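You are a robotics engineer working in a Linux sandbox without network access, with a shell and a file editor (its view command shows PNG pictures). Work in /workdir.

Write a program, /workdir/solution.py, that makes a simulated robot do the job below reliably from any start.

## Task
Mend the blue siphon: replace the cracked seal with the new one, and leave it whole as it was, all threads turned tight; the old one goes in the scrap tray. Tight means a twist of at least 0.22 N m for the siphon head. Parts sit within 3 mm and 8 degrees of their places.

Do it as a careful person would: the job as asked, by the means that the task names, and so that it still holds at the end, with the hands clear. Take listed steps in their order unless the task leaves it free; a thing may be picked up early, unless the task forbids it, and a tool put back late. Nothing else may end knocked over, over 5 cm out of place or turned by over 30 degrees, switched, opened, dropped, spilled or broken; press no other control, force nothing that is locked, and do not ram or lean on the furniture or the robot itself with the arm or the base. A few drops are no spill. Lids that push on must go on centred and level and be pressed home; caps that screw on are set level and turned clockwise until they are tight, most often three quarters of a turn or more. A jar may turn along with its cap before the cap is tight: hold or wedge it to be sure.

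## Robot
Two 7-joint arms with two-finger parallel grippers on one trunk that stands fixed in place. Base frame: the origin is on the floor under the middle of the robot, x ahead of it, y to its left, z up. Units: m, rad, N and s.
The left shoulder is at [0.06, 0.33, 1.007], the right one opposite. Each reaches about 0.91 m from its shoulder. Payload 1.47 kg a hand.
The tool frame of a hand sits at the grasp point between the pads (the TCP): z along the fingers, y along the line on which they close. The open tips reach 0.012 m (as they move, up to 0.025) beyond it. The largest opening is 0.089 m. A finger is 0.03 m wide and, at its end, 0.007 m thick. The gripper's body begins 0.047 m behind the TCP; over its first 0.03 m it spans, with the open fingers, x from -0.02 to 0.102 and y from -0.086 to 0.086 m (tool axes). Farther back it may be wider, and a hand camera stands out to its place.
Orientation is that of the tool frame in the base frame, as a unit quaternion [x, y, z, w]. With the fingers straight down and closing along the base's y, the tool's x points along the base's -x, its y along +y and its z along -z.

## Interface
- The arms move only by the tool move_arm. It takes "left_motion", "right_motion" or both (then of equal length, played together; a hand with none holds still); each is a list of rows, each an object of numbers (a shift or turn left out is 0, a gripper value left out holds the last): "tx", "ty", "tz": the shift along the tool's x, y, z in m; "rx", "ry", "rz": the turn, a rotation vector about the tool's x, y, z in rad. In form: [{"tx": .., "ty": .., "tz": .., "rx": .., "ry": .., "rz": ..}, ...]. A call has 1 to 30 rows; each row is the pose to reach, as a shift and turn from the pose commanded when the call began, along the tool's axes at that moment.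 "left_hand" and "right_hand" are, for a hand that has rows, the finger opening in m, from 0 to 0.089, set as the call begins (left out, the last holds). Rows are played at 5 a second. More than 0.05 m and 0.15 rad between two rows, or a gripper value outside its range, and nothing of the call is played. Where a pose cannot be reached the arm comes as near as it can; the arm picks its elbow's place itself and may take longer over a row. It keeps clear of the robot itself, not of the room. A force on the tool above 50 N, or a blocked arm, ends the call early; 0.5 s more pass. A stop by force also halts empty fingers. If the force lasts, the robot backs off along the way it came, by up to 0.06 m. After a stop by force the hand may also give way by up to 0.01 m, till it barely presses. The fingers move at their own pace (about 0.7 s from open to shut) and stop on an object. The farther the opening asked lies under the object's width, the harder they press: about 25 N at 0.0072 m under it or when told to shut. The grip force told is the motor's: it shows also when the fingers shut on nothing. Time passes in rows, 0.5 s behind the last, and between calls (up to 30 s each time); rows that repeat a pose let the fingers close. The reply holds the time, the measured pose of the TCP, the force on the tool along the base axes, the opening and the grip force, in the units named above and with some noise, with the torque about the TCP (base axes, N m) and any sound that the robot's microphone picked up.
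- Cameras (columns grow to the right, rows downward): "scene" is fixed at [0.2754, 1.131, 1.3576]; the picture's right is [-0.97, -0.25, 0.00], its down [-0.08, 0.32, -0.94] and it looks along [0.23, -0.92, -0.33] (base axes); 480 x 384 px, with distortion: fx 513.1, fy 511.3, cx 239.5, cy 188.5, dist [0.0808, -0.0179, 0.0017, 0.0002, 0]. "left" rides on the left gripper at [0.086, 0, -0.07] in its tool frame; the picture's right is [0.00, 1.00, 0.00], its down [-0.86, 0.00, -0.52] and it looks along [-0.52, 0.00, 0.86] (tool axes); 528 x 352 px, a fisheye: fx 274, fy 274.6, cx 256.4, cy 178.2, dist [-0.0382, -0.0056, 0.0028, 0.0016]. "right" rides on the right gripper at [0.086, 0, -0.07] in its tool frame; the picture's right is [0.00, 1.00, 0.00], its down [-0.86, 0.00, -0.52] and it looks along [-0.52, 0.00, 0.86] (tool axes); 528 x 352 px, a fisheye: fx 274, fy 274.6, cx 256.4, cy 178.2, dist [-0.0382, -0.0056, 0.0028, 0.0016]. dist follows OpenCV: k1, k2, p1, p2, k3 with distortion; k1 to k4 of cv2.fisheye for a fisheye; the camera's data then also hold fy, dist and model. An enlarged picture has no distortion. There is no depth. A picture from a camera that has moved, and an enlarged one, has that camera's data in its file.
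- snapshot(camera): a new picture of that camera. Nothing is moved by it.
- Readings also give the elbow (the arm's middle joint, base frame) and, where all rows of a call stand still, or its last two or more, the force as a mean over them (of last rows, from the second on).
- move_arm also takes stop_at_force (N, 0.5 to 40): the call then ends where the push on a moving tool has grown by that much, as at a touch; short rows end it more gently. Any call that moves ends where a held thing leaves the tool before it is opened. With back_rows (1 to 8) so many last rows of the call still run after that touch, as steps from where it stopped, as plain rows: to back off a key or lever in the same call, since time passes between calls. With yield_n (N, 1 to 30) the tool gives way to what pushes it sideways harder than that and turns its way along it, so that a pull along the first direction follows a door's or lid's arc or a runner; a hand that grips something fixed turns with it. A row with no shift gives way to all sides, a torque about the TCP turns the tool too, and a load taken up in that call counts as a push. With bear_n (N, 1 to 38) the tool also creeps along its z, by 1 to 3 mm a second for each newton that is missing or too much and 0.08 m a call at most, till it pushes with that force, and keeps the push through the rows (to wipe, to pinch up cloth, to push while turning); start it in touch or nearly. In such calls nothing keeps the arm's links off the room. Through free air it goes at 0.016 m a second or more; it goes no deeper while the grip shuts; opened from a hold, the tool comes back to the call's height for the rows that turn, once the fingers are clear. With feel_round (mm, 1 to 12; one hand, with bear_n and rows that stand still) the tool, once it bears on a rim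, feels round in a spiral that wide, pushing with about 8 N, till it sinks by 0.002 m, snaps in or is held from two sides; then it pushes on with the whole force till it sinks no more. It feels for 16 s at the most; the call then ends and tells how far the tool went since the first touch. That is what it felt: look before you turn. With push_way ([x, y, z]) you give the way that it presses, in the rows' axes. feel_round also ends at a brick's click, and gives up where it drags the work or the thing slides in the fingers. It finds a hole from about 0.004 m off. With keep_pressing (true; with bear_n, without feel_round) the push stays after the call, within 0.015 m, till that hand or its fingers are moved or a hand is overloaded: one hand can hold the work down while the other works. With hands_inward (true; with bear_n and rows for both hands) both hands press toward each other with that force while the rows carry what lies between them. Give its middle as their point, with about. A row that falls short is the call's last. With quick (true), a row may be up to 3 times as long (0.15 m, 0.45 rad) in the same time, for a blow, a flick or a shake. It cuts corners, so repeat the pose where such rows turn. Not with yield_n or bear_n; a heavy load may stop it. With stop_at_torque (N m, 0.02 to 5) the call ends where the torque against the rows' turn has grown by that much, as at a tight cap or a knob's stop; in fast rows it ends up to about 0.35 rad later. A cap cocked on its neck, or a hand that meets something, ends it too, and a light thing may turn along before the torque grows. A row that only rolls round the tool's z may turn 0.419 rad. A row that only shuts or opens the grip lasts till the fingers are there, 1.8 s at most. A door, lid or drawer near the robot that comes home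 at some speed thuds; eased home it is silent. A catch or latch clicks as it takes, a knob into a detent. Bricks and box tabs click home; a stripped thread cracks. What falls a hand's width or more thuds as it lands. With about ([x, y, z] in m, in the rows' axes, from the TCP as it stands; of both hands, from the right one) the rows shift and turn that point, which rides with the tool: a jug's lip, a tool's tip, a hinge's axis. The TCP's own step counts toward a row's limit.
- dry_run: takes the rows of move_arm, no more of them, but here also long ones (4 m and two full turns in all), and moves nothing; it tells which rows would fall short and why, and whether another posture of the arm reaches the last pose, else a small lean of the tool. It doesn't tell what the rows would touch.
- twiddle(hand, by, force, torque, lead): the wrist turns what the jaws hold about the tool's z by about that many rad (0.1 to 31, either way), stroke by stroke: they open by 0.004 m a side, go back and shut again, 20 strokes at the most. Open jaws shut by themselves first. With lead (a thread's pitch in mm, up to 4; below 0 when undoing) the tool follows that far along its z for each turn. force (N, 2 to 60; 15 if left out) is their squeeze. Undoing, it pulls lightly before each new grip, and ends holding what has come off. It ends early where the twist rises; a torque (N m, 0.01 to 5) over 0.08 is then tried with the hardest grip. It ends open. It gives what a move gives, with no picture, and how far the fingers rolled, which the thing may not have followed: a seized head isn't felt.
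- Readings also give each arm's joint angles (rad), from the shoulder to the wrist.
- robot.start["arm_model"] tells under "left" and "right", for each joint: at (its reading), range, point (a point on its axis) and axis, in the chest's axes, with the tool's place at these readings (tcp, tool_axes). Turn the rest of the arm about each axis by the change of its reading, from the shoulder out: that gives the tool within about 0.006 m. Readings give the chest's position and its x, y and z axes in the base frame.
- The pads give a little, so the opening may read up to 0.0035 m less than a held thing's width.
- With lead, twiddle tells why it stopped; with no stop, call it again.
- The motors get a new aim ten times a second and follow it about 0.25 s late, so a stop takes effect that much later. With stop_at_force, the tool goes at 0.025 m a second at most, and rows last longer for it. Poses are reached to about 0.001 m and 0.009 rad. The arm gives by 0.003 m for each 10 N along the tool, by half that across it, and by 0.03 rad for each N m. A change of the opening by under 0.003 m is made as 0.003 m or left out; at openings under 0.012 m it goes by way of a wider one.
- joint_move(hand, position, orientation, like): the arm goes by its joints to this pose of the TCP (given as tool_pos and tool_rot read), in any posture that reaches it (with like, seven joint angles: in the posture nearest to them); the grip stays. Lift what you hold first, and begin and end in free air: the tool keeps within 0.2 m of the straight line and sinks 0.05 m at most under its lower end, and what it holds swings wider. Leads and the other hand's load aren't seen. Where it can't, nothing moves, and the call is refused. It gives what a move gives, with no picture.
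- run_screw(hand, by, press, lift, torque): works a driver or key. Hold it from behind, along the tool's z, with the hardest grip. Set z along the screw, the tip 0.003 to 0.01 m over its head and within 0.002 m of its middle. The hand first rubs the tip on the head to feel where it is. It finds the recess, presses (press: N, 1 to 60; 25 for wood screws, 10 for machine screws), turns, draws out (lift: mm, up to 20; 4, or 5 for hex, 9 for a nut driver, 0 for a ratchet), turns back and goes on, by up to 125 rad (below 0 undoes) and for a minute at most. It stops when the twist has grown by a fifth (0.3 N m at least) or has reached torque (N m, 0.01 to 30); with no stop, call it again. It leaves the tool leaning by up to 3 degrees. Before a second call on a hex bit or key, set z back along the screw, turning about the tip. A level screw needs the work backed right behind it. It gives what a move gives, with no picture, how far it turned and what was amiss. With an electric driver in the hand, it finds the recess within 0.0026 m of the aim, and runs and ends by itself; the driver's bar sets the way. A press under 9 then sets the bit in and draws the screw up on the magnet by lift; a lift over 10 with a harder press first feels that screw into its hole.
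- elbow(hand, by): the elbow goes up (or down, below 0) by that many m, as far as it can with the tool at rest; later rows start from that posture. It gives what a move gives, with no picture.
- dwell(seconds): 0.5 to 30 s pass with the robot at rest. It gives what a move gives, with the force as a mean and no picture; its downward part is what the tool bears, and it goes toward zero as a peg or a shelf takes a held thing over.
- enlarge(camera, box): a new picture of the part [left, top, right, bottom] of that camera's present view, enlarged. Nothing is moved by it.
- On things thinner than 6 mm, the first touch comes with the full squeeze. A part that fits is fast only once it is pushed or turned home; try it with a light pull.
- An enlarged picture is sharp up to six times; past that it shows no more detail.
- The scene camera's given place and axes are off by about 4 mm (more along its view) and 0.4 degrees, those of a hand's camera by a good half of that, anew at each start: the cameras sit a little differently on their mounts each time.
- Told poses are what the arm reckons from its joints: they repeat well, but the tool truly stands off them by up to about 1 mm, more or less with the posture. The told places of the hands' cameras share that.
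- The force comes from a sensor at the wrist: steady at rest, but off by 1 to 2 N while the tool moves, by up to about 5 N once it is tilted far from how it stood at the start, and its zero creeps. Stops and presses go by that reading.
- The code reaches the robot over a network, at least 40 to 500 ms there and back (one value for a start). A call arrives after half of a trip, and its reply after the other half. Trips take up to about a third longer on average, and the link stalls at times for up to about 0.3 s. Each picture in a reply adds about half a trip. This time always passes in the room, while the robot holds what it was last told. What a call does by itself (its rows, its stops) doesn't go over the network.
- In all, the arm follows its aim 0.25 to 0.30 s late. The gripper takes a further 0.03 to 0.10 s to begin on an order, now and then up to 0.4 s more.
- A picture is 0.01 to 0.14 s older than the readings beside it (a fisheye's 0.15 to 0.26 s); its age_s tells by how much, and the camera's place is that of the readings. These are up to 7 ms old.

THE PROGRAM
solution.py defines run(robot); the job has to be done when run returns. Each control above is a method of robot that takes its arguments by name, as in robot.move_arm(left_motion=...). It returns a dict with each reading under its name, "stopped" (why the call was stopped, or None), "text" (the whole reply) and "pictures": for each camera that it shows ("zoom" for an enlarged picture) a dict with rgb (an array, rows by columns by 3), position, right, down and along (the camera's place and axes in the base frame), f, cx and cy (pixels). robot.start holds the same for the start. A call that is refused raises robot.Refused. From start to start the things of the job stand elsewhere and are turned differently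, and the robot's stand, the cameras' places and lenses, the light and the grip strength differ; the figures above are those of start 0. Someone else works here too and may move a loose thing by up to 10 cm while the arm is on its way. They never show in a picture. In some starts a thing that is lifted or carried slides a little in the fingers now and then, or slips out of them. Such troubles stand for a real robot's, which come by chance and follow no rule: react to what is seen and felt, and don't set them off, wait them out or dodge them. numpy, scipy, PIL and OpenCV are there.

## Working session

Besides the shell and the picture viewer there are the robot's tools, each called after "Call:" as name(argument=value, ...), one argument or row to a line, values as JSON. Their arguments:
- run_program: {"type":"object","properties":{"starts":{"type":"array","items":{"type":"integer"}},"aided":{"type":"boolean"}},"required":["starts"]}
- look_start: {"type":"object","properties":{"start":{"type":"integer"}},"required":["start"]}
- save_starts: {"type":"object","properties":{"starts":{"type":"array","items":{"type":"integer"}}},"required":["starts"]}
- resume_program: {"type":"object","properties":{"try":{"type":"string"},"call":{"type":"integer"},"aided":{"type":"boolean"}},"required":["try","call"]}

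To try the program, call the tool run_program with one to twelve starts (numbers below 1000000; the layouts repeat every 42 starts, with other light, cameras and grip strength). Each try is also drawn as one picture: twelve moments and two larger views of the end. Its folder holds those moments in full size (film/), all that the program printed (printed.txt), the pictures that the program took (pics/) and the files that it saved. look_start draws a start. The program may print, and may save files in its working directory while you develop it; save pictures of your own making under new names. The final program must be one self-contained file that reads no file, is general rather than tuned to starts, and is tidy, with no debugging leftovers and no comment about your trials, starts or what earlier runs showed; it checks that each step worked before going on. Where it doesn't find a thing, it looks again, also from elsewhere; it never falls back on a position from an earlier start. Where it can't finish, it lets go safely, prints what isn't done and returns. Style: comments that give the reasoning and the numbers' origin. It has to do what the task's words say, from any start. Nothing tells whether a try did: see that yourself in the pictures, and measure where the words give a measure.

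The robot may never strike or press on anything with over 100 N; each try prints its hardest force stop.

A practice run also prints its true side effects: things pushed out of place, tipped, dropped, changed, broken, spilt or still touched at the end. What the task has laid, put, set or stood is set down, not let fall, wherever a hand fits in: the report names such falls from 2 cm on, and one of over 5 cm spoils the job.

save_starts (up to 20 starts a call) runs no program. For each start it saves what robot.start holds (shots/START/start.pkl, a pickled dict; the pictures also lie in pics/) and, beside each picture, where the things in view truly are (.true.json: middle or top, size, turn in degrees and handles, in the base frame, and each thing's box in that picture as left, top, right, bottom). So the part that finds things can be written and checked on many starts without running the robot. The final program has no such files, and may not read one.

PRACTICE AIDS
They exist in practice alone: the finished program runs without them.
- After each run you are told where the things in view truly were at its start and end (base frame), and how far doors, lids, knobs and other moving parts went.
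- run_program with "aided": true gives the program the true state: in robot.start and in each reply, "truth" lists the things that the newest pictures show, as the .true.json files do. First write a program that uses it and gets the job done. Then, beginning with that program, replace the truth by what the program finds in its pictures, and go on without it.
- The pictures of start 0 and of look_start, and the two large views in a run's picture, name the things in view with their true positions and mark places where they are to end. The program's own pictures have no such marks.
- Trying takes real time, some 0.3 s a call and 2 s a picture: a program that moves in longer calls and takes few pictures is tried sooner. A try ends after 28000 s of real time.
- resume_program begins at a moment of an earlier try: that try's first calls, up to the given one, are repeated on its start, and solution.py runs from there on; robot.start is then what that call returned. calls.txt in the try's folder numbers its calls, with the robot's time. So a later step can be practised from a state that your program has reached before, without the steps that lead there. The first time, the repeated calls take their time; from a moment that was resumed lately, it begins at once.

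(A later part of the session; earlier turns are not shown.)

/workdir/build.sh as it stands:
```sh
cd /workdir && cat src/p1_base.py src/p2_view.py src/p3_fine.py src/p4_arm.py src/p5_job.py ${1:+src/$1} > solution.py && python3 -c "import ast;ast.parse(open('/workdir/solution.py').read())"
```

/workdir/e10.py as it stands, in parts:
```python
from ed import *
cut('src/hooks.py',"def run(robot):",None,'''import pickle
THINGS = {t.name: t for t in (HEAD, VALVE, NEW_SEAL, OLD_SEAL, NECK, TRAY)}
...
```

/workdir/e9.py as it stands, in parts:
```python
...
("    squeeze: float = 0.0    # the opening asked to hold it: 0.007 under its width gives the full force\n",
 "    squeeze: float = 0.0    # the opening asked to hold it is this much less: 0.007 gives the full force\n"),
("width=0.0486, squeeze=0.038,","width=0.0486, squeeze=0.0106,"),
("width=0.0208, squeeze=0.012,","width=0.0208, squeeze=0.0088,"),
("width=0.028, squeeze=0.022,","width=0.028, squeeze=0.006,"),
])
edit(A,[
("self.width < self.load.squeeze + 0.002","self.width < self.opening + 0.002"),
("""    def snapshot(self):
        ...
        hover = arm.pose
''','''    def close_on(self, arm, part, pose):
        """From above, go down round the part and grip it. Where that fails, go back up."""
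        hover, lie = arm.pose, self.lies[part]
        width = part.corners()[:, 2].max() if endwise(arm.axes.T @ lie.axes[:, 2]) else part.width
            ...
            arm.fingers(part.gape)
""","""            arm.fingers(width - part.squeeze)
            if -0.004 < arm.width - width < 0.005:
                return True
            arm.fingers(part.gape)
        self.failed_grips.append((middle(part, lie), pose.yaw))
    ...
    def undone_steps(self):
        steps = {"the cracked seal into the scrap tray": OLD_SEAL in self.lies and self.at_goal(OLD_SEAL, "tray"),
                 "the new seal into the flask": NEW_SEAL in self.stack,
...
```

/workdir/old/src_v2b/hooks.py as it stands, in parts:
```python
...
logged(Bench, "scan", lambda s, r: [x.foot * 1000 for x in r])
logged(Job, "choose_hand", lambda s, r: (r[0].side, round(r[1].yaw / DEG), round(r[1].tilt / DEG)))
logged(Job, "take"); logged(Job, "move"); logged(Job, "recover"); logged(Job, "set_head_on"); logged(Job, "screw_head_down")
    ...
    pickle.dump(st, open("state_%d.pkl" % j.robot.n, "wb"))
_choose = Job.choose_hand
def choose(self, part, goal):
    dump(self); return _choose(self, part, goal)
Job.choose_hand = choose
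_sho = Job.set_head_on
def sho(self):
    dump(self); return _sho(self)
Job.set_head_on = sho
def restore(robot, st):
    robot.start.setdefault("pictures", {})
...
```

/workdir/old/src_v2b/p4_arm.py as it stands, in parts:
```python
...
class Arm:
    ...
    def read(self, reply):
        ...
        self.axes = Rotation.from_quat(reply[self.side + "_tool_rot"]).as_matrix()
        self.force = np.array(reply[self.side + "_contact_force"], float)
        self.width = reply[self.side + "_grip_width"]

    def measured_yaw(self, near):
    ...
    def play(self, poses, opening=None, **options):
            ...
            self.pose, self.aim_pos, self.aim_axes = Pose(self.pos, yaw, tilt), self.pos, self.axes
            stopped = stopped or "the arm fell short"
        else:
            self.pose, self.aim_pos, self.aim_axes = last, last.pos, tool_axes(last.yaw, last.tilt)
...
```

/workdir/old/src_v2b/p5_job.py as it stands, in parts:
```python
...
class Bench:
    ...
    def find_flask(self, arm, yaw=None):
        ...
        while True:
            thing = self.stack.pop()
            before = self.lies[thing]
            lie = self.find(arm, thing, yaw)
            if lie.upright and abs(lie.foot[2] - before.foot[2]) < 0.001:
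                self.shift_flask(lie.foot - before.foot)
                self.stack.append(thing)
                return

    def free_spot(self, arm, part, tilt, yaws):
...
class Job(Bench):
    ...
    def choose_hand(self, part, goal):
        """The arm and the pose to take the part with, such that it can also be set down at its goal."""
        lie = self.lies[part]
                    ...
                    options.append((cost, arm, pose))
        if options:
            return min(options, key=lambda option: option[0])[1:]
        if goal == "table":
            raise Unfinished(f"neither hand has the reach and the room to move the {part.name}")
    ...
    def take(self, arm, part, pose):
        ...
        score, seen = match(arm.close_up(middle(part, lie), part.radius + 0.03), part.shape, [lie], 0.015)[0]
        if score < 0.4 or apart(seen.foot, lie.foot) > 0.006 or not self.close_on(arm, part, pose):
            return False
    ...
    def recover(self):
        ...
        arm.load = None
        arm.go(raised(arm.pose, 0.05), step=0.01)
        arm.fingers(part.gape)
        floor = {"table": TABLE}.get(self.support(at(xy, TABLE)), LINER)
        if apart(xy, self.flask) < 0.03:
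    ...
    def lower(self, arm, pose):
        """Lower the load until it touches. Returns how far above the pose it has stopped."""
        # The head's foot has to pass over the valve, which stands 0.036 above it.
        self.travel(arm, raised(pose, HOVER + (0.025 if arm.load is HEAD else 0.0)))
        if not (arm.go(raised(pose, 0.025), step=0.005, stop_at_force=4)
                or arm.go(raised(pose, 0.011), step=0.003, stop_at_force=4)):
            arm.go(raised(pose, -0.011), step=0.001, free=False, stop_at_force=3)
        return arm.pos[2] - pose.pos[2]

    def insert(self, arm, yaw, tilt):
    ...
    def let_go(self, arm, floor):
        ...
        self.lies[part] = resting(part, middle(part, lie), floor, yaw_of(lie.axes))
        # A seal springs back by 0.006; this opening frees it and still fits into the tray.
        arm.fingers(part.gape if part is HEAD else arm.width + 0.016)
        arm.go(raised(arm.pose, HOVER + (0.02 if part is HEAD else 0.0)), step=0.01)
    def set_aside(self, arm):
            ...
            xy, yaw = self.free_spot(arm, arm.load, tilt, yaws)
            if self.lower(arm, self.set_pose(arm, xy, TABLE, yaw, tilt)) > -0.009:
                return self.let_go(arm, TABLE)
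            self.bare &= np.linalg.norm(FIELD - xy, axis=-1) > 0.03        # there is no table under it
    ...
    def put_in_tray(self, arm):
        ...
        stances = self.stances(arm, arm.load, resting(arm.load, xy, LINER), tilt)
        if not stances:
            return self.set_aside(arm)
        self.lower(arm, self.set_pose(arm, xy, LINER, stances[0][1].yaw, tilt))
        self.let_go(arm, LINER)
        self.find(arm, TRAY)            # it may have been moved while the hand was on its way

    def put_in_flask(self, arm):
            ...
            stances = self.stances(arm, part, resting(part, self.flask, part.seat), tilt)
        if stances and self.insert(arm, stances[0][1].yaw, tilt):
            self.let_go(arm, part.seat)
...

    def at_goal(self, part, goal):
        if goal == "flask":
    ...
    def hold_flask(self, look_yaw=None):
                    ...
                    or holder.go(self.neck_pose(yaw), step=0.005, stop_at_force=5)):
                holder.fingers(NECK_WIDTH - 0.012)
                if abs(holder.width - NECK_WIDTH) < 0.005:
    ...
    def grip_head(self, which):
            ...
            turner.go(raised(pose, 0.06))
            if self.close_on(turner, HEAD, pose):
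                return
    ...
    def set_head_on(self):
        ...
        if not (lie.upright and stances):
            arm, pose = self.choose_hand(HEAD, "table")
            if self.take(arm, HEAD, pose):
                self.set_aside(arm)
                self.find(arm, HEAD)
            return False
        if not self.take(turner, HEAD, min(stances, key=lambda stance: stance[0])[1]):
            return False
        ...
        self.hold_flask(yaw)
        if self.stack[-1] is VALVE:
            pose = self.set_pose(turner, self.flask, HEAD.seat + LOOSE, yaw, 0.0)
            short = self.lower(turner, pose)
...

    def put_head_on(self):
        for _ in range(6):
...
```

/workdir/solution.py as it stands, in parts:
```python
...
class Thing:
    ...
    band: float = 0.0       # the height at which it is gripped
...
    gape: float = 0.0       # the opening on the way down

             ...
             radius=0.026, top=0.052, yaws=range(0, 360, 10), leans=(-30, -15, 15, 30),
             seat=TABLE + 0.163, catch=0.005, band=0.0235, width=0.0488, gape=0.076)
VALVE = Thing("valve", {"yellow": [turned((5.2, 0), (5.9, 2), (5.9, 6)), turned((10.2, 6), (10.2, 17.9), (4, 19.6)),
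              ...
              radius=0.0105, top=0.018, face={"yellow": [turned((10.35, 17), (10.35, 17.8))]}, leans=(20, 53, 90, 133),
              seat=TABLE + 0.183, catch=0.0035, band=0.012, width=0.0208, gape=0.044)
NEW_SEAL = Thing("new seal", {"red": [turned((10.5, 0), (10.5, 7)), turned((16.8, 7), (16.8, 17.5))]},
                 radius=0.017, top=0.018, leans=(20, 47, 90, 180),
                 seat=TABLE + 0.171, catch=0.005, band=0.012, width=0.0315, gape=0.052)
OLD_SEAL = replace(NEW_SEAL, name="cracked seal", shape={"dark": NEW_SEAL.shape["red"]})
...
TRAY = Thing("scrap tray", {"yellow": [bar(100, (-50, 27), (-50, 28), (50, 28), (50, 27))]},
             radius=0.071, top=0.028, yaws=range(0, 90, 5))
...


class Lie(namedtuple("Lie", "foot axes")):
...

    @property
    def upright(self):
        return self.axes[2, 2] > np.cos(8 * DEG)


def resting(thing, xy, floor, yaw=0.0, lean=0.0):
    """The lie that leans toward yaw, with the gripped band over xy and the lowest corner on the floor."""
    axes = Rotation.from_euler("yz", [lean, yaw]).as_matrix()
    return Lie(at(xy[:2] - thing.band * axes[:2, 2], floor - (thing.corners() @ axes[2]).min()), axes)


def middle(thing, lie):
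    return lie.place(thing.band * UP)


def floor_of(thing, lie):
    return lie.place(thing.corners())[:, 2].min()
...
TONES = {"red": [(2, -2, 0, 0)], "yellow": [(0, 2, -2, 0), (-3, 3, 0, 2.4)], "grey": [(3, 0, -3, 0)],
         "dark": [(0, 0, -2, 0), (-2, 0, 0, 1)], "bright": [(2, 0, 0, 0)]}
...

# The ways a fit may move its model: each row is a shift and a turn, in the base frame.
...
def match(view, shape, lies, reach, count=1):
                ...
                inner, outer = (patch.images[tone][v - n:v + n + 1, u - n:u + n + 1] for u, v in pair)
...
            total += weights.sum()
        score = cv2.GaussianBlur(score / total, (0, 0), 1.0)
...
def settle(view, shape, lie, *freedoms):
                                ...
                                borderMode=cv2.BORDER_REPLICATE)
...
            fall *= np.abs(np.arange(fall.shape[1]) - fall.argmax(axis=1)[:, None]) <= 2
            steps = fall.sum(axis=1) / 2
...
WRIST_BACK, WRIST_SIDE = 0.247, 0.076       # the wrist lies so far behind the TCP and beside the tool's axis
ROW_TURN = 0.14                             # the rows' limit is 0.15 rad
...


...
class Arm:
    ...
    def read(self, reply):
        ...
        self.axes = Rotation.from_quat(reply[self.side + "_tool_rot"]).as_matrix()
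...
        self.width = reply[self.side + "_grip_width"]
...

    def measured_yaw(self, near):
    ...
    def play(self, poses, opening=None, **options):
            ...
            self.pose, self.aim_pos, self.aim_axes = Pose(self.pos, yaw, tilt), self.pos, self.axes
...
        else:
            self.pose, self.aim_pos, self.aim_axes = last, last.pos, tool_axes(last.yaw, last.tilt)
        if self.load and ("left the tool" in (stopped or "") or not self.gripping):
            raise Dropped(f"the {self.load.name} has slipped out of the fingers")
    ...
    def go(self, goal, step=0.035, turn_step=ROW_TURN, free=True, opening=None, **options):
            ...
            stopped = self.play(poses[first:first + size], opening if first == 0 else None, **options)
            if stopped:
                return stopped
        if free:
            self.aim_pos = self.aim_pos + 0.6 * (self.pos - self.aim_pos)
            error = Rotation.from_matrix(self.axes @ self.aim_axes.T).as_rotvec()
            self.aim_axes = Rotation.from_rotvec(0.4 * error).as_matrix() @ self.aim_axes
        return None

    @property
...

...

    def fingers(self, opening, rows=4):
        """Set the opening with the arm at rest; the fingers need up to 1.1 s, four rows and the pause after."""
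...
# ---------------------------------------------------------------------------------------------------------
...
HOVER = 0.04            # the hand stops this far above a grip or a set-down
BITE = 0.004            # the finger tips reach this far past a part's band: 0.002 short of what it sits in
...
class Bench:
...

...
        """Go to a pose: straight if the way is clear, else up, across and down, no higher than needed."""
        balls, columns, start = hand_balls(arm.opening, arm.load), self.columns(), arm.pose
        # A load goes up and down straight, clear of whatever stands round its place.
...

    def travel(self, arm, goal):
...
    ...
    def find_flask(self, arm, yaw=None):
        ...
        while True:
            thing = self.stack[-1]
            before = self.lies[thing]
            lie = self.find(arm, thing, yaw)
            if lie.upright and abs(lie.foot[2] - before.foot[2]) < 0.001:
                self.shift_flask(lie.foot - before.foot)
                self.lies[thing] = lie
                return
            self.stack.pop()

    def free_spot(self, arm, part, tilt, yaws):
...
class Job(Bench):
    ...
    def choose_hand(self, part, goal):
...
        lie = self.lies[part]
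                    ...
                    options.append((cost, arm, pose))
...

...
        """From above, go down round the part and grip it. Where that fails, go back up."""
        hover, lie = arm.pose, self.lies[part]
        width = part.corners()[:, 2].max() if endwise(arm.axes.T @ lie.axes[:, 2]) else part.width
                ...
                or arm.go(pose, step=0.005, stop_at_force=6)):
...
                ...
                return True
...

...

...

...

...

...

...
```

```bash
cd /workdir; cp -r src old/src_v2b; cat > e11.py <<'EOF'
from ed import *
edit(B,[
("    squeeze: float = 0.0    # the opening asked to hold it is this much less: 0.007 gives the full force\n",""),
("width=0.0486, squeeze=0.0106,","width=0.0488,"),
("width=0.0208, squeeze=0.0088,","width=0.0208,"),
("width=0.028, squeeze=0.006,","width=0.0315,"),
("    width: float = 0.0      # what the opening reads on it\n","    width: float = 0.0      # what the opening reads on it, lightly gripped\n"),
])
edit(F,[
('''"dark": [(0, 0, -2, 0), (-2, 0, 0, 1)], "bright": [(2, 0, 0, 0)]}
''','''"dark": [(0, 0, -2, 0), (-2, 0, 0, 1)], "bright": [(2, 0, 0, 0)]}
# Steel on the blue table makes such a step too. So an edge counts only where the tone inside it reaches this
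# much: half of what the part's own paint has at its palest.
PALEST = {"red": 0.5, "yellow": 0.6, "dark": 1.2, "grey": -np.inf, "bright": -np.inf}
'''),
("score += weight * np.fmin(np.fmax(inner - outer, 0), 1)\n","score += weight * np.fmin(np.fmax(inner - outer, 0), 1) * (inner > PALEST[tone])\n"),
("            fall = np.fmax(profile[:, :-2] - profile[:, 2:], 0)\n","            fall = np.fmax(profile[:, :-2] - profile[:, 2:], 0) * (profile > PALEST[tone]).any(axis=1)[:, None]\n"),
])
edit(A,[
("""        self.force = np.array(reply[self.side + "_contact_force"], float)
        self.width = reply[self.side + "_grip_width"]
""","""        self.joints = np.array(reply[self.side + "_joint angles"], float)
        self.width = reply[self.side + "_grip_width"]
        self.gripping = reply[self.side + "_gripper_force"] > 2       # empty fingers read under 0.5 N
"""),
("self.width < self.opening + 0.002","not self.gripping"),
("""            stopped = stopped or "the arm fell short"
""","""            stopped = stopped or FELL_SHORT
"""),
("""ROW_TURN = 0.14                             # the rows' limit is 0.15 rad
""","""ROW_TURN = 0.14                             # the rows' limit is 0.15 rad
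FELL_SHORT = "the arm fell short"
"""),
("""    def fingers(self, opening, rows=4):""",'''    @property
    def twisted(self):
        """Joints 1 and 3 drift in opposite ways when the elbow passes over the shoulder. They end at 3.05."""
        return np.abs(self.joints[[0, 2]]).max() > 2.75

    def untwist(self):
        """Swing into the plain posture, with shoulder, elbow and wrist in one upright plane. Needs free air."""
        pose = self.pose
        like = [-self.sign * bearing(pose.pos - self.shoulder), 0.4, 0.0, 1.6, 0.0, 1.3,
                self.sign * (pose.yaw - np.mean(self.yaw_range(pose.pos)))]
        turn = Rotation.from_matrix(tool_axes(pose.yaw, pose.tilt))
        self.read(self.robot.joint_move(hand=self.side, position=pose.pos.tolist(),
                                        orientation=turn.as_quat().tolist(), like=np.array(like).tolist()))
        self.aim_pos, self.aim_axes = self.pos, self.axes

    def fingers(self, opening, rows=4):'''),
])
edit(J,[
("""HOVER = 0.04            # the hand""","""# A part is carried with the opening asked this far under its width: 16 N on metal, 6 N on rubber. Fingers
# asked to shut farther would snap after a part that slips, and shoot it away like a cherry stone.
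PINCH = 0.003
CLAMP = 0.01            # the full force, for turning the head and holding the flask against that
HOVER = 0.04            # the hand"""),
('''    def travel(self, arm, goal):
        """Go to a pose: straight if the way is clear, else up, across and down, no higher than needed."""
''','''    def cross(self, arm, goal):
        """Go to a pose: straight if the way is clear, else up, across and down, no higher than needed."""
'''),
('''            if stopped:
                raise Unfinished(f"the {arm.side} arm was stopped on its way: {stopped}")
''','''            if stopped:
                return stopped
        return None

    def travel(self, arm, goal):
        """Arrive at a pose with room left in the joints."""
        stopped = self.cross(arm, goal)
        if stopped == FELL_SHORT or arm.twisted:
            # At this height a load that sinks by 0.05 in the swing still passes over the siphon.
            self.cross(arm, arm.within_reach(Pose(at(arm.pose.pos, 1.13), arm.pose.yaw, 0.0)))
            with suppress(self.robot.Refused):
                arm.untwist()
            stopped = self.cross(arm, goal)
        if stopped:
            raise Unfinished(f"the {arm.side} arm was stopped on its way: {stopped}")
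'''),
("""            thing = self.stack.pop()
            before = self.lies[thing]
            lie = self.find(arm, thing, yaw)
            if lie.upright and abs(lie.foot[2] - before.foot[2]) < 0.001:
                self.shift_flask(lie.foot - before.foot)
                self.stack.append(thing)
                return
""","""            thing = self.stack[-1]
            before = self.lies[thing]
            lie = self.find(arm, thing, yaw)
            if lie.upright and abs(lie.foot[2] - before.foot[2]) < 0.001:
                self.shift_flask(lie.foot - before.foot)
                self.lies[thing] = lie
                return
            self.stack.pop()
"""),
("""    def close_on(self, arm, part, pose):
        \"\"\"From above, go down round the part and grip it. Where that fails, go back up.\"\"\"
""","""    def close_on(self, arm, part, pose, squeeze):
        \"\"\"From above, go down round the part and grip it. Where that fails, go back up.\"\"\"
"""),
("""            arm.fingers(width - part.squeeze)
            if -0.004 < arm.width - width < 0.005:
                return True
""","""            arm.fingers(width - squeeze)
            if not arm.gripping:
                arm.fingers(arm.opening - PINCH)
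            if arm.gripping and abs(arm.width - width) < 0.005:
                return True
"""),
("not self.close_on(arm, part, pose):","not self.close_on(arm, part, pose, PINCH):"),
("if self.close_on(turner, HEAD, pose):","if self.close_on(turner, HEAD, pose, CLAMP):"),
("holder.fingers(NECK_WIDTH - 0.012)","holder.fingers(NECK_WIDTH - CLAMP)"),
("        arm.go(raised(arm.pose, 0.05), step=0.01)\n        arm.fingers(part.gape)\n","        arm.go(arm.within_reach(raised(arm.pose, 0.05)), step=0.01)\n        arm.fingers(part.gape)\n"),
("""        self.let_flask_go()
        self.find(arm, part)
""","""        self.let_flask_go()
        self.check(arm, part)
"""),
('''        """Lower the load until it touches. Returns how far above the pose it has stopped."""
''','''        """Lower the load until it touches. Returns how far above the pose that was; NaN if it never did."""
'''),
("""        if not (arm.go(raised(pose, 0.025), step=0.005, stop_at_force=4)
                or arm.go(raised(pose, 0.011), step=0.003, stop_at_force=4)):
            arm.go(raised(pose, -0.011), step=0.001, free=False, stop_at_force=3)
        return arm.pos[2] - pose.pos[2]
""","""        stopped = (arm.go(raised(pose, 0.025), step=0.005, stop_at_force=4)
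                   or arm.go(raised(pose, 0.011), step=0.003, stop_at_force=4)
                   or arm.go(raised(pose, -0.011), step=0.001, free=False, stop_at_force=3))
        return np.nan if stopped in (None, FELL_SHORT) else arm.pos[2] - pose.pos[2]
"""),
("        # A seal springs back by 0.006; this opening frees it and still fits into the tray.\n        arm.fingers(part.gape if part is HEAD else arm.width + 0.016)",
 "        # A seal springs back by 0.003; this opening frees it and still fits into the tray.\n        arm.fingers(part.gape if part is HEAD else arm.width + 0.014)"),
("""            if self.lower(arm, self.set_pose(arm, xy, TABLE, yaw, tilt)) > -0.009:
""","""            if np.isfinite(self.lower(arm, self.set_pose(arm, xy, TABLE, yaw, tilt))):
"""),
("""        if not stances:
            return self.set_aside(arm)
        self.lower(arm, self.set_pose(arm, xy, LINER, stances[0][1].yaw, tilt))
        self.let_go(arm, LINER)
        self.find(arm, TRAY)            # it may have been moved while the hand was on its way
""","""        if stances and np.isfinite(self.lower(arm, self.set_pose(arm, xy, LINER, stances[0][1].yaw, tilt))):
            self.let_go(arm, LINER)
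            self.find(arm, TRAY)        # it may have been moved while the hand was on its way
        else:
            self.set_aside(arm)
"""),
("        if stances and self.insert(arm, stances[0][1].yaw, tilt):","        if stances and self.is_next(part) and self.insert(arm, stances[0][1].yaw, tilt):"),
("""        self.let_flask_go()
        try:
            self.lift(turner, HEAD)
            self.set_aside(turner)
            self.find(turner, HEAD)
        except Dropped:
            self.recover()
        self.move(HEAD, "table")
""","""        self.let_flask_go()
        turner.fingers(HEAD.width - PINCH)
        self.lift(turner, HEAD)
        self.set_aside(turner)
        self.find(turner, HEAD)
"""),
("""            arm, pose = self.choose_hand(HEAD, "table")
            if self.take(arm, HEAD, pose):
                self.set_aside(arm)
                self.find(arm, HEAD)
            return False
""","""            self.move(HEAD, "table")
            return False
"""),
("        if self.stack[-1] is VALVE:\n","        if self.is_next(HEAD):\n"),
("""                self.undone, turner.load = THREAD, None
""","""                self.undone, turner.load = THREAD, None
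                turner.fingers(HEAD.width - CLAMP)
"""),
])
cut(J,"    def at_goal(self, part, goal):","    def note(self",'''    def is_next(self, part):
        """Whether the flask holds just what belongs under this part."""
        return self.stack + [part] == MENDED[:len(self.stack) + 1]

    def rests_on(self, part):
        return self.support(middle(part, self.lies[part]))

    def check(self, arm, part):
        """Look at a part that has left the fingers, and note whether it is home."""
        lie = self.find(arm, part)
        # Upright and within its play of the opening's middle, a seal or valve can only be in that opening.
        if (part is not HEAD and self.is_next(part) and lie.upright and self.rests_on(part) == "flask"
                and apart(lie.foot, self.lies[self.stack[-1]].foot) < 0.003):
            self.stack.append(part)

    def move(self, part, goal):
        """One try at bringing a loose part to its goal: "table", "tray" or "flask"."""
        # Only what stands upright is gripped truly enough to go into the flask.
        if goal == "flask" and not self.lies[part].upright:
            goal = "table"
        options = self.choose_hand(part, goal)
        if not options:         # then it is set aside first, where there is more room
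            goal, options = "table", self.choose_hand(part, "table")
        if not options:
            raise Unfinished(f"neither hand has the reach and the room to move the {part.name}")
        arm, pose = options[0]
        if self.take(arm, part, pose):
            {"table": self.set_aside, "tray": self.put_in_tray, "flask": self.put_in_flask}[goal](arm)
            self.check(arm, part)

''')
edit(J,[('''        """The arm and the pose to take the part with, such that it can also be set down at its goal."""''',
 '''        """Pairs of arm and pose, the best first, to take the part so that it can be set down at its goal."""''')])
cut(J,"        if options:\n            return min(options, key=lambda option: option[0])[1:]\n        if goal ==","\n    def close_on","        return [option[1:] for option in sorted(options, key=lambda option: option[0])]\n")
cut(J,"    def put_head_on(self):","    def give_up",'''    # The whole -------------------------------------------------------------------------------------------

    def step(self):
        """Do what comes next, going by where the parts were last seen. So a step that failed is done again."""
        askew = [part for part in (HEAD, VALVE, NEW_SEAL) if part not in self.stack and self.rests_on(part) == "flask"]
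        if HEAD in self.stack:
            self.take_head_off()
        elif askew:
            self.move(askew[0], "table")
        elif OLD_SEAL in self.stack and VALVE in self.stack:
            self.move(VALVE, "table")
        elif self.rests_on(OLD_SEAL) != "tray":
            self.move(OLD_SEAL, "tray")
        elif NEW_SEAL not in self.stack:
            self.move(NEW_SEAL, "flask")
        elif VALVE not in self.stack:
            self.move(VALVE, "flask")
        elif self.set_head_on():
            self.tight = self.screw_head_down()

    def mend(self):
        self.survey()
        self.turner, self.holder = sorted(self.arms, key=lambda arm: apart(arm.shoulder, self.flask))
        for _ in range(24):         # six steps where nothing goes wrong
            try:
                self.step()
            except Dropped:
                self.recover()
            if self.tight:
                for arm in self.arms:
                    self.park(arm)
                return
        raise Unfinished("the same step keeps failing")

''')
edit(J,[('OLD_SEAL in self.lies and self.at_goal(OLD_SEAL, "tray")','OLD_SEAL in self.lies and self.rests_on(OLD_SEAL) == "tray"')])
edit(B,[("""             radius=0.071, top=0.028, yaws=range(0, 90, 5))
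""","""             radius=0.071, top=0.028, yaws=range(0, 90, 5))
MENDED = [NECK, NEW_SEAL, VALVE, HEAD]          # from the bottom up
""")])
edit('src/hooks.py',[("lambda s, r: (r[0].side, round(r[1].yaw / DEG), round(r[1].tilt / DEG))","lambda s, r: r and (r[0][0].side, round(r[0][1].yaw / DEG), round(r[0][1].tilt / DEG))"),
("""_choose = Job.choose_hand
def choose(self, part, goal):
    dump(self); return _choose(self, part, goal)
Job.choose_hand = choose
_sho = Job.set_head_on
def sho(self):
    dump(self); return _sho(self)
Job.set_head_on = sho
""","""_step = Job.step
def step(self):
    dump(self); return _step(self)
Job.step = step
_untwist = Arm.untwist
def untwist(self):
    q = self.joints
    try: _untwist(self)
    except Exception as e: self.robot.say("untwist refused", repr(e)); raise
    self.robot.say("untwist", self.side, q, "->", self.joints, (self.pos - self.pose.pos) * 1000)
Arm.untwist = untwist
"""),
])
EOF
python3 e11.py && cat > mkresume.py <<'EOF'
# usage: mkresume.py RUN CALL [steps] [python snippet run before the steps]
import sys,base64,subprocess
run,call=sys.argv[1:3]; n=int(sys.argv[3]) if len(sys.argv)>3 else 24; pre=sys.argv[4] if len(sys.argv)>4 else 'pass'
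subprocess.run('sh build.sh hooks.py',shell=True,check=True)
b=base64.b64encode(open(f'runs/{run}/state_{call}.pkl','rb').read()).decode()
open('solution.py','a').write(f'''
import base64
def run(robot):
    j = restore(robot, pickle.loads(base64.b64decode("{b}")))
    try:
        {pre}
        for _ in range({n}):
            try: j.step()
            except Dropped: j.recover()
            if j.tight: break
    except Exception as e:
        print("FAILED", repr(e)); j.robot.say(traceback.format_exc())
    print(j.undone_steps(), j.robot.n)
''')
EOF
ls runs/034_start44/*.pkl; python3 mkresume.py 034_start44 166; python3 -c "import solution"
```

```text
runs/034_start44/state_114.pkl
runs/034_start44/state_136.pkl
runs/034_start44/state_166.pkl
```

Call:
resume_program(
  try="034_start44",
  call=166,
  aided=true,
)

```text
start 44: the program ran to its end; ended at 600 s after 166 calls; force stops 0; side effects: none; picture: runs/039_start44/film.png
truly, at the start (base frame, m): siphon flask middle [0.5, 0.188, 0.829], turned -52.0 degrees; new seal middle [0.607, -0.04, 0.753], turned -94.0 degrees; siphon head middle [0.501, 0.187, 0.938], turned -52.0 degrees; scrap top [0.69, 0.205, 0.744], turned -90.0 degrees; grate bar middle [0.484, -0.23, 0.757], turned 0.0 degrees
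truly, at the end (base frame, m): siphon flask middle [0.5, 0.189, 0.829], turned -54.0 degrees; brass valve middle [0.5, 0.189, 0.936], turned -55.0 degrees; siphon head middle [0.5, 0.188, 0.938], turned -50.0 degrees; cracked seal middle [0.689, 0.206, 0.753], turned -56.0 degrees; scrap top [0.69, 0.205, 0.744], turned -90.0 degrees; scrap tray middle [0.69, 0.205, 0.754], turned -90.0 degrees; spares dish middle [0.607, -0.039, 0.746], turned -93.0 degrees; firebrick middle [0.478, -0.383, 0.751], turned 0.0 degrees; firebrick middle [0.478, -0.469, 0.751], turned 0.0 degrees; siphon leaflet middle [0.893, 0.06, 0.873], turned -87.0 degrees
[] 163
```

```bash
cd /workdir; ./lg.sh 039_start44 0 220 | head -34; grep -E " w0.0(2|3|4)[0-9]* [1-9]" runs/039_start44/moves.txt | sed 's/.* w0/w0/; s/ q\[.*//' | awk '{printf "%s %s; ", $1,$2}' | cut -c1-900
```

```text
0 choose_hand new seal flask -> ('left', 225, 0)
2 ! left [('left hand out of reach, approached as far as the arm can', 'row 7 (row 7: joint 1 at its end (1 is at the shoulder); short by 0.022 m and 0.0 rad)')]
3 ! left [('left hand out of reach, approached as far as the arm can', 'row 4 (row 4: joint 1 at its end (1 is at the shoulder); short by 0.013 m and 0.0 rad)')]
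4 untwist left [ 3.1 -1.1 -1.6 1.2 -1.1 1.7 1.9] -> [ 0.7 0.6 -0. 1.3 0. 1.3 1.4] [-0.1 -0.3 -0.7]
7 look l new seal yaw 225 [606.5 -39.5 752.7] q [1.0] dg [ 2.5 4.5 -0.3] err [-0.5 0.5 -0.3] -94.00 0
15 take left new seal -> True
19 look l flask yaw 222 [499.5 188.8 829. ] q [1.0] dg [0.2 0. 0. ] err [-0.5 0.8 0. ] -53.00 0
24 lower left -> 0.10
 taps | [ 0.2 -0.3] 0.09
29 look l new seal yaw 222 [499.2 188.6 920. ] q [0.84] dg [-0.5 0.2 0. ] err [-0.8 -0.4 0. ] -96.00 0
29 move new seal flask -> None
29 choose_hand valve flask -> ('left', 226, 0)
34 look l valve yaw 236 [603.9 88.7 752.3] q [0.97] dg [-0.1 -0.1 -0.2] err [-0.1 -0.3 0.3] -49.00 0
42 take left valve -> True
46 look l new seal yaw 222 [499.3 188.6 920.4] q [0.85] dg [0. 0.1 0.4] err [-0.7 -0.4 0.4] -96.00 0
50 lower left -> 6.00
 taps | [ 0.2 -0.3] 6.00 | [-0.9 1. ] 5.80 | [1.3 0.6] 0.20
59 look l valve yaw 222 [499.4 188.9 935.7] q [1.0] dg [-1.1 -0.3 0.2] err [-0.6 -0.1 -0.3] -53.00 0
59 move valve flask -> None
63 look l head yaw 216 [480.3 49. 775.3] y -144.2 lean 0 q [0.88] dg [0.4 0.2 0.3] err [0.3 1. 0.3] -144.00 0
71 take left head -> True
75 look l valve yaw 302 [499.8 188.8 935.2] q [0.88] dg [ 0.4 -0.1 -0.3] err [-0.2 -0.2 -0.8] -53.00 0
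80 look l valve yaw 302 [500.1 188.8 935.6] q [0.92] dg [ 0.3 -0. 0.1] err [ 0.1 -0.2 -0.4] -53.00 0
86 look l valve yaw 302 [500.4 188.8 935.8] q [0.93] dg [0.3 0. 0.3] err [ 0.4 -0.2 -0.2] -53.00 0
91 lower left -> 6.20
91 short 6.25 [ 0.2 -0.1]
92 ! left stopped in row 3 (left hand): it sank and bears again, or is held from two sides; the commanded pose is now the measured one [('the left tool went since the first touch', [-0.0019, 0.0005, -0.0059])]
92 short 0.25 [-1.7 0.4]
92 short 0.25 [-1.7 0.4]
93 set_head_on -> True
99 slip 0.60 0.77
99 undone 767.38 None
111 slip 0.56 -0.77
111 undone 585.71 None
w0.0308 5.3; w0.0308 5.4; w0.0308 5.2; w0.0308 5.6; w0.0308 6.2; w0.0308 5.4; w0.0308 5.4; w0.0308 5.2; w0.0308 5.2; w0.0308 5.2; w0.0208 18.5; w0.0208 18.3; w0.0208 18.2; w0.0208 18.7; w0.0208 18.2; w0.0208 18.2; w0.0208 18.1; w0.0208 18.6; w0.0208 18.2; w0.0208 18.4; w0.0208 18.6; w0.0208 18.3; w0.0208 17.8; w0.0488 18.7; w0.0488 18.9; w0.0488 18.4; w0.0488 18.7; w0.0488 18.5; w0.0488 18.6; w0.0416 25.6; w0.0488 18.9; w0.0488 18.9; w0.0488 18.3; w0.0488 18.4; w0.0488 18.5; w0.0488 18.4; w0.0488 16.2; w0.0488 27.0; w0.0488 27.0; w0.0488 27.1; w0.0488 24.9; w0.0488 25.2; w0.0488 25.3; w0.0488 28.3; w0.0488 27.8; w0.0488 27.8; w0.0488 24.9; w0.0488 25.6; w0.0488 25.5; w0.0488 27.9; w0.0488 28.1; w0.0488 27.8; w0.0488 25.1; w0.0488 25.4; w0.0488 24.7; 
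```

```bash
cd /workdir; cat >> src/hooks.py <<'EOF'
def topple(j, part, up=45, down=-25, xy=None, yaw=None):
    arm = j.turner; lie = j.find(arm, part); inward = np.mean(arm.yaw_range(lie.foot))
    pose = j.stances(arm, part, lie, up * DEG, inward + np.arange(-40, 41, 10) * DEG)[0][1]
    assert j.take(arm, part, pose)
    if xy is None: xy, yaw = j.free_spot(arm, part, down * DEG, lambda p: np.mean(arm.yaw_range(p)) + np.array([-110, -70, 70, 110]) * DEG)
    j.lower(arm, j.set_pose(arm, np.array(xy), TABLE, yaw, down * DEG)); j.let_go(arm, TABLE); j.check(arm, part)
    j.robot.say("=== toppled", part.name)
EOF
python3 mkresume.py 034_start44 166 7 "topple(j, VALVE); topple(j, NEW_SEAL, 50)"
```

```text
(no output)
```

Call:
resume_program(
  try="034_start44",
  call=166,
  aided=true,
)

```text
start 44: the program ran to its end; ended at 318 s after 9 calls; force stops 0; side effects: none; picture: runs/040_start44/film.png
truly, at the start (base frame, m): siphon flask middle [0.5, 0.188, 0.829], turned -52.0 degrees; new seal middle [0.607, -0.04, 0.753], turned -94.0 degrees; siphon head middle [0.501, 0.187, 0.938], turned -52.0 degrees; scrap top [0.69, 0.205, 0.744], turned -90.0 degrees; grate bar middle [0.484, -0.23, 0.757], turned 0.0 degrees
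truly, at the end (base frame, m): siphon flask middle [0.5, 0.188, 0.829], turned -53.0 degrees; new seal middle [0.607, -0.04, 0.753], turned -94.0 degrees; brass valve middle [0.604, 0.089, 0.752], turned -49.0 degrees; siphon head middle [0.48, 0.048, 0.775], turned -144.0 degrees; cracked seal middle [0.689, 0.206, 0.753], turned -56.0 degrees; scrap top [0.69, 0.205, 0.744], turned -90.0 degrees; spares dish middle [0.607, -0.04, 0.746], turned -94.0 degrees; scrap tray middle [0.69, 0.205, 0.754], turned -90.0 degrees; grate bar middle [0.592, -0.23, 0.757], turned 0.0 degrees; grate bar middle [0.556, -0.23, 0.757], turned 0.0 degrees; grate bar middle [0.628, -0.23, 0.757], turned 0.0 degrees; bar rest middle [0.61, -0.23, 0.746], turned -90.0 degrees; grate bar middle [0.52, -0.23, 0.757], turned 0.0 degrees; grate bar middle [0.664, -0.23, 0.757], turned 0.0 degrees; grate bar middle [0.484, -0.23, 0.757], turned 0.0 degrees; grate bar middle [0.7, -0.23, 0.757], turned 0.0 degrees
FAILED IndexError('list index out of range')
['the new seal into the flask', 'the valve into the new seal', 'the head back on, tight'] 6
```

```bash
cd /workdir; ./lg.sh $(ls runs | tail -1) 0 220 | head -70
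```

```text
2 ! left [('left hand out of reach, approached as far as the arm can', 'row 8 (row 8: joint 1 at its end (1 is at the shoulder); short by 0.013 m and 0.0 rad)')]
3 untwist left [ 3.1 -0.9 -1.6 0.9 -1. 2. 1.9] -> [ 0.5 0.5 -0. 0.9 0. 1.7 1.5] [ 0. -0.2 -0.3]
6 look l valve yaw 239 [604. 88.7 752. ] q [0.96] dg [ 0. -0.1 -0.5] err [-0. -0.3 -0. ] -49.00 0
6 Traceback (most recent call last):
```

```bash
cd /workdir; python3 - <<'EOF'
from ed import *
cut('src/hooks.py',"def topple(",None,'''def topple(j, part, up=-20, down=55):
    arm = j.turner; lie = j.find(arm, part)
    pose = j.stances(arm, part, lie, up * DEG)[0][1]
    assert j.take(arm, part, pose)
    xy, yaw = j.free_spot(arm, part, down * DEG, lambda p: np.mean(arm.yaw_range(p)) + np.arange(-40, 41, 10) * DEG)
    j.lower(arm, j.set_pose(arm, np.array(xy), TABLE, yaw, down * DEG)); j.let_go(arm, TABLE); j.check(arm, part)
    j.robot.say("=== toppled", part.name)
''')
EOF
python3 mkresume.py 034_start44 166 6 "topple(j, VALVE); topple(j, NEW_SEAL, -25)"
```

```text
(no output)
```

Call:
resume_program(
  try="034_start44",
  call=166,
  aided=true,
)

```text
start 44: the program ran to its end; ended at 464 s after 100 calls; force stops 0; side effects: ss seal is still touched; picture: runs/041_start44/film.png
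truly, at the start (base frame, m): siphon flask middle [0.5, 0.188, 0.829], turned -52.0 degrees; new seal middle [0.607, -0.04, 0.753], turned -94.0 degrees; siphon head middle [0.501, 0.187, 0.938], turned -52.0 degrees; scrap top [0.69, 0.205, 0.744], turned -90.0 degrees; grate bar middle [0.484, -0.23, 0.757], turned 0.0 degrees
truly, at the end (base frame, m): siphon flask middle [0.5, 0.188, 0.829], turned -53.0 degrees; new seal middle [0.464, -0.072, 0.83], turned 10.0 degrees; brass valve middle [0.711, 0.049, 0.75], turned -68.0 degrees; siphon head middle [0.48, 0.048, 0.775], turned -144.0 degrees; cracked seal middle [0.689, 0.206, 0.753], turned -56.0 degrees; scrap top [0.69, 0.205, 0.744], turned -90.0 degrees; spares dish middle [0.607, -0.04, 0.746], turned -94.0 degrees; grate bar middle [0.484, -0.23, 0.757], turned 0.0 degrees; grate bar middle [0.52, -0.23, 0.757], turned 0.0 degrees; grate bar middle [0.556, -0.23, 0.757], turned 0.0 degrees; grate bar middle [0.592, -0.23, 0.757], turned 0.0 degrees; bar rest middle [0.61, -0.23, 0.746], turned -90.0 degrees; grate bar middle [0.628, -0.23, 0.757], turned 0.0 degrees; grate bar middle [0.664, -0.23, 0.757], turned 0.0 degrees; grate bar middle [0.7, -0.23, 0.757], turned 0.0 degrees; firebrick middle [0.478, -0.383, 0.751], turned 0.0 degrees
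FAILED Unfinished('the left arm was stopped on its way: the arm fell short')
['the new seal into the flask', 'the valve into the new seal', 'the head back on, tight'] 96
```

```bash
cd /workdir; ./lg.sh $(ls runs | tail -1) 0 220 | head -70
```

```text
2 ! left [('left hand out of reach, approached as far as the arm can', 'row 8 (row 8: joint 1 at its end (1 is at the shoulder); short by 0.012 m and 0.0 rad)')]
3 untwist left [ 3.1 -0.9 -1.6 0.9 -1. 2. 1.9] -> [ 0.5 0.5 -0.1 0.9 0. 1.7 1.5] [ 0. -0.3 -0.3]
6 look l valve yaw 239 [603.8 88.5 752.2] q [0.96] dg [-0.1 -0.3 -0.3] err [-0.2 -0.5 0.2] -49.00 0
12 look l valve yaw 186 [603.7 88.8 752.2] q [0.93] dg [-0.1 0.3 -0.3] err [-0.3 -0.2 0.2] -49.00 0
22 take left valve -> True
27 lower left -> 1.70
32 look l valve yaw 197 [710.9 49.3 750.6] y -158.4 lean 94 q [0.4] dg [ 6. 2.1 11.5] err [-0.1 0.3 0.6] -68.00 91
32 === toppled valve
35 look l new seal yaw 197 [606.6 -39.3 752.6] q [1.0] dg [ 2.6 4.7 -0.4] err [-0.4 0.7 -0.4] -94.00 0
39 look l new seal yaw 246 [606.6 -39.6 752.7] q [1.0] dg [-0.1 -0.3 -0.3] err [-0.4 0.4 -0.3] -94.00 0
47 take left new seal -> True
52 lower left -> -0.00
57 look l new seal yaw 175 [467. -75.2 756.8] y 175.2 lean 90 q [0.0] dg [ 8.3 -0. 16.8] err [-1. 0.8 0.8] -95.00 90
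57 === toppled new seal
57 choose_hand new seal table -> ('left', -5, -25)
62 look l new seal yaw -5 [467.3 -75.4 756.8] y 175.1 lean 90 q [0.33] dg [ 0.3 -0.2 -0. ] err [-0.7 0.6 0.8] -95.00 90
70 take left new seal -> True
76 lower left -> 0.80
81 look l new seal yaw 175 [466.2 -75.5 749.9] q [1.0] dg [-1.7 1.1 0.9] err [-0.8 0.5 0.9] 10.00 0
81 move new seal flask -> None
81 choose_hand new seal flask -> ('left', 165, 0)
85 look l new seal yaw 165 [466.3 -75.5 750.1] q [1.0] dg [ 0.3 -0. 1.1] err [-0.7 0.5 1.1] 10.00 0
93 take left new seal -> True
94 ! left [('left hand out of reach, approached as far as the arm can', 'row 1 (row 1: joint 6 at its end (1 is at the shoulder); short by 0.021 m and 0.0 rad)')]
95 ! left [('left hand out of reach, approached as far as the arm can', 'row 1 (row 1: joint 6 at its end (1 is at the shoulder); short by 0.012 m and 0.0 rad)')]
95 untwist refused Refused('it found no way there; nothing moved')
96 ! left [('left hand out of reach, approached as far as the arm can', 'row 2 (row 2: joint 6 at its end (1 is at the shoulder); short by 0.024 m and 0.0 rad)')]
96 Traceback (most recent call last):
```

```bash
cd /workdir; python3 - <<'EOF'
from t17 import *
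for r in rows('/workdir/runs/041_start44/moves.txt'):
    if r[0] in (23,24,27,29,30,36,37,48,49,52,54,55) or r[0]>57 and r[0] not in range(63,70) and r[0] not in range(88,93): print(r[0],r[2],r[3],r[4],r[5],r[6])
EOF
```

```text
23 [0.7  0.05 0.82] -162.6 54.7 [ 1.21  0.94 -0.87  1.74 -0.8   0.2   1.85] [0.19 0.1  1.15]
24 [0.69 0.05 0.81] -163.1 54.9 [ 1.21  0.99 -0.88  1.72 -0.81  0.18  1.88] [0.19 0.1  1.14]
27 [0.7  0.05 0.77] -162.6 55.3 [ 1.22  1.11 -0.89  1.68 -0.78  0.15  1.96] [0.2  0.08 1.11]
29 [0.69 0.05 0.81] -162.6 55.3 [ 1.22  1.   -0.89  1.73 -0.79  0.18  1.88] [0.19 0.1  1.14]
30 [0.66 0.03 0.82] -163.0 -0.4 [ 0.41  0.86  0.06  1.18 -0.04  1.1   0.77] [0.29 0.22 1.16]
36 [ 0.55 -0.06  0.83] -162.8 0.1 [ 0.61  0.67  0.08  1.5  -0.06  0.97  1.01] [0.24 0.2  1.2 ]
37 [ 0.58 -0.09  0.83] -114.0 0.0 [ 0.72  0.85 -0.08  1.19  0.07  1.1   1.79] [0.25 0.16 1.16]
48 [ 0.45 -0.07  0.83] 175.2 54.8 [ 1.42  0.41 -0.46  2.19 -1.66  0.56  2.46] [0.11 0.17 1.26]
49 [ 0.45 -0.07  0.81] 175.3 55.2 [ 1.41  0.46 -0.45  2.18 -1.69  0.57  2.51] [0.11 0.16 1.25]
52 [ 0.44 -0.07  0.77] 175.2 54.9 [ 1.39  0.57 -0.42  2.14 -1.76  0.56  2.63] [0.12 0.14 1.23]
54 [ 0.44 -0.07  0.81] 175.1 54.9 [ 1.39  0.45 -0.43  2.18 -1.7   0.57  2.5 ] [0.11 0.17 1.25]
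55 [ 0.41 -0.07  0.82] 175.2 0.2 [ 0.73  0.4   0.13  1.96 -0.07  0.79  0.82] [0.18 0.22 1.26]
58 [ 0.41 -0.07  0.82] 175.2 0.2 [ 0.73  0.4   0.13  1.96 -0.07  0.79  0.82] [0.18 0.22 1.26]
59 [ 0.46 -0.08  0.82] 81.2 -0.0 [ 0.45  0.55  0.39  1.78 -0.26  0.87 -0.77] [0.23 0.23 1.23]
60 [ 0.51 -0.08  0.82] -5.2 -0.1 [ 0.24  0.73  0.64  1.58 -0.5   1.   -2.2 ] [0.27 0.25 1.2 ]
70 [ 0.45 -0.07  0.82] -5.0 -25.0 [ 0.42  0.42  0.45  2.07 -0.98  0.56 -1.59] [0.2  0.24 1.26]
71 [ 0.45 -0.07  0.82] 88.6 16.4 [ 0.23  0.46  0.54  2.04 -0.01  0.52 -0.89] [0.22 0.27 1.25]
72 [ 0.45 -0.07  0.82] 175.0 55.3 [ 1.37  0.75 -0.15  1.99  1.52 -0.77 -0.5 ] [0.12 0.1  1.19]
73 [ 0.45 -0.07  0.81] 175.0 54.8 [ 1.36  0.78 -0.15  1.98  1.5  -0.76 -0.46] [0.12 0.09 1.18]
74 [ 0.45 -0.07  0.79] 175.0 54.7 [ 1.36  0.82 -0.15  1.98  1.47 -0.76 -0.41] [0.12 0.09 1.17]
75 [ 0.45 -0.07  0.78] 175.1 55.2 [ 1.37  0.86 -0.15  1.97  1.43 -0.77 -0.36] [0.12 0.08 1.16]
76 [ 0.45 -0.08  0.77] 175.0 55.2 [ 1.36  0.89 -0.15  1.96  1.42 -0.77 -0.33] [0.12 0.08 1.15]
77 [ 0.45 -0.08  0.77] 175.0 55.2 [ 1.36  0.89 -0.15  1.96  1.42 -0.77 -0.33] [0.12 0.08 1.15]
78 [ 0.45 -0.07  0.81] 175.0 55.2 [ 1.36  0.78 -0.14  1.98  1.49 -0.77 -0.46] [0.12 0.09 1.18]
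79 [ 0.41 -0.07  0.82] 175.1 0.1 [ 0.58  1.    0.63  1.08  2.58 -1.21 -2.06] [0.27 0.16 1.13]
82 [ 0.41 -0.07  0.82] 175.1 -0.4 [ 0.58  1.01  0.63  1.07  2.58 -1.22 -2.07] [0.27 0.16 1.13]
83 [ 0.41 -0.06  0.82] 165.4 -0.4 [ 0.52  0.98  0.68  1.16  2.56 -1.2  -2.21] [0.27 0.17 1.14]
86 [ 0.46 -0.07  0.81] 164.9 -0.0 [ 0.6   1.4   1.18  0.52  2.   -1.54 -2.33] [0.27 0.13 1.04]
93 [ 0.47 -0.07  0.82] 164.9 0.0 [ 0.56  1.48  1.59  0.55  1.6  -1.65 -2.29] [0.28 0.13 1.03]
94 [ 0.47 -0.07  0.82] 164.9 0.2 [ 0.58  1.48  1.59  0.51  1.6  -1.65 -2.31] [0.28 0.13 1.03]
95 [ 0.46 -0.07  0.83] 165.1 0.2 [ 0.65  1.46  1.57  0.38  1.61 -1.67 -2.38] [0.26 0.11 1.04]
96 [ 0.46 -0.07  0.85] 165.1 0.5 [ 0.61  1.4   1.47  0.46  1.74 -1.67 -2.33] [0.27 0.12 1.05]
```

```bash
cd /workdir; python3 - <<'EOF'
from t17 import *
for f in sorted(glob.glob('/workdir/runs/0[23]*/moves.txt')):
    try: R=list(rows(f))
    except Exception as e: continue
    H=[r for r in R if r[4]<-60]
    if not H: continue
    h=H[0][1]; A=[r for r in R if r[1]==h and r[4]>-60]
    Q=np.array([r[5] for r in H]); P=np.array([r[5] for r in A])
    print(f.split('/')[-2],h,'hold q5',Q[:,4].min(),Q[:,4].max(),'q6',Q[:,5].min(),Q[:,5].max(),'q7',Q[:,6].min(),Q[:,6].max(),'q1',Q[:,0].min(),Q[:,0].max(),'q4',Q[:,3].max(),'| else q6 min',P[:,5].min())
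EOF
```

```text
020_start8 r hold q5 1.663 2.072 q6 1.314 1.581 q7 0.401 0.557 q1 0.033 0.314 q4 2.363 | else q6 min 1.724
021_start3 r hold q5 1.55 2.058 q6 1.41 1.634 q7 0.335 0.518 q1 0.009 0.304 q4 2.491 | else q6 min 0.956
021_start8 r hold q5 1.665 2.082 q6 1.323 1.58 q7 0.4 0.559 q1 0.056 0.335 q4 2.361 | else q6 min 1.723
025_start13 r hold q5 1.904 2.227 q6 1.079 1.368 q7 0.251 0.471 q1 -0.052 0.269 q4 2.529 | else q6 min 1.677
025_start3 r hold q5 1.541 2.049 q6 1.3 1.63 q7 0.312 0.517 q1 -0.279 0.302 q4 2.498 | else q6 min 0.962
025_start8 r hold q5 1.656 2.077 q6 1.307 1.581 q7 0.387 0.557 q1 0.002 0.312 q4 2.375 | else q6 min 1.716
027_start13 r hold q5 1.901 2.255 q6 1.075 1.372 q7 0.255 0.476 q1 -0.054 0.318 q4 2.538 | else q6 min 1.674
027_start36 r hold q5 1.756 2.231 q6 1.215 1.487 q7 0.204 0.464 q1 0.005 0.332 q4 2.726 | else q6 min 1.656
027_start37 l hold q5 1.784 1.993 q6 0.901 1.253 q7 0.328 0.536 q1 -0.415 0.002 q4 2.258 | else q6 min 1.709
027_start4 r hold q5 1.885 2.246 q6 1.07 1.382 q7 0.223 0.475 q1 -0.168 0.216 q4 2.566 | else q6 min 1.628
034_start37 l hold q5 1.773 1.991 q6 0.901 1.26 q7 0.326 0.538 q1 -0.415 0.009 q4 2.257 | else q6 min 1.709
034_start42 r hold q5 1.689 2.047 q6 1.244 1.525 q7 0.417 0.572 q1 -0.115 0.171 q4 2.295 | else q6 min 1.707
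034_start43 r hold q5 1.677 2.295 q6 1.353 1.496 q7 0.236 0.463 q1 0.134 0.461 q4 2.782 | else q6 min 1.679
034_start44 r hold q5 1.913 2.182 q6 0.967 1.306 q7 0.223 0.469 q1 -0.185 0.195 q4 2.463 | else q6 min 1.696
034_start45 l hold q5 1.531 2.009 q6 1.297 1.602 q7 0.319 0.524 q1 -0.271 0.105 q4 2.492 | else q6 min 1.087
034_start46 r hold q5 1.885 2.22 q6 1.066 1.377 q7 0.222 0.471 q1 -0.169 0.166 q4 2.552 | else q6 min 1.714
034_start47 r hold q5 1.696 2.238 q6 1.271 1.553 q7 0.312 0.506 q1 0.0 0.625 q4 2.559 | else q6 min 0.965
034_start48 l hold q5 1.702 2.244 q6 1.265 1.503 q7 0.202 0.466 q1 -0.147 0.237 q4 2.77 | else q6 min 1.644
034_start49 l hold q5 1.566 2.304 q6 1.442 1.587 q7 0.232 0.466 q1 0.29 0.7 q4 2.833 | else q6 min 1.721
034_start50 r hold q5 1.648 2.049 q6 1.276 1.56 q7 0.386 0.557 q1 -0.072 0.234 q4 2.372 | else q6 min 1.686
034_start51 r hold q5 1.374 2.215 q6 1.456 1.58 q7 0.164 0.48 q1 0.072 0.504 q4 2.911 | else q6 min 1.691
034_start52 r hold q5 1.836 2.227 q6 1.133 1.428 q7 0.209 0.468 q1 -0.061 0.265 q4 2.632 | else q6 min 1.719
039_start44 r hold q5 1.92 2.204 q6 0.979 1.307 q7 0.229 0.476 q1 -0.136 0.229 q4 2.471 | else q6 min 1.742
```

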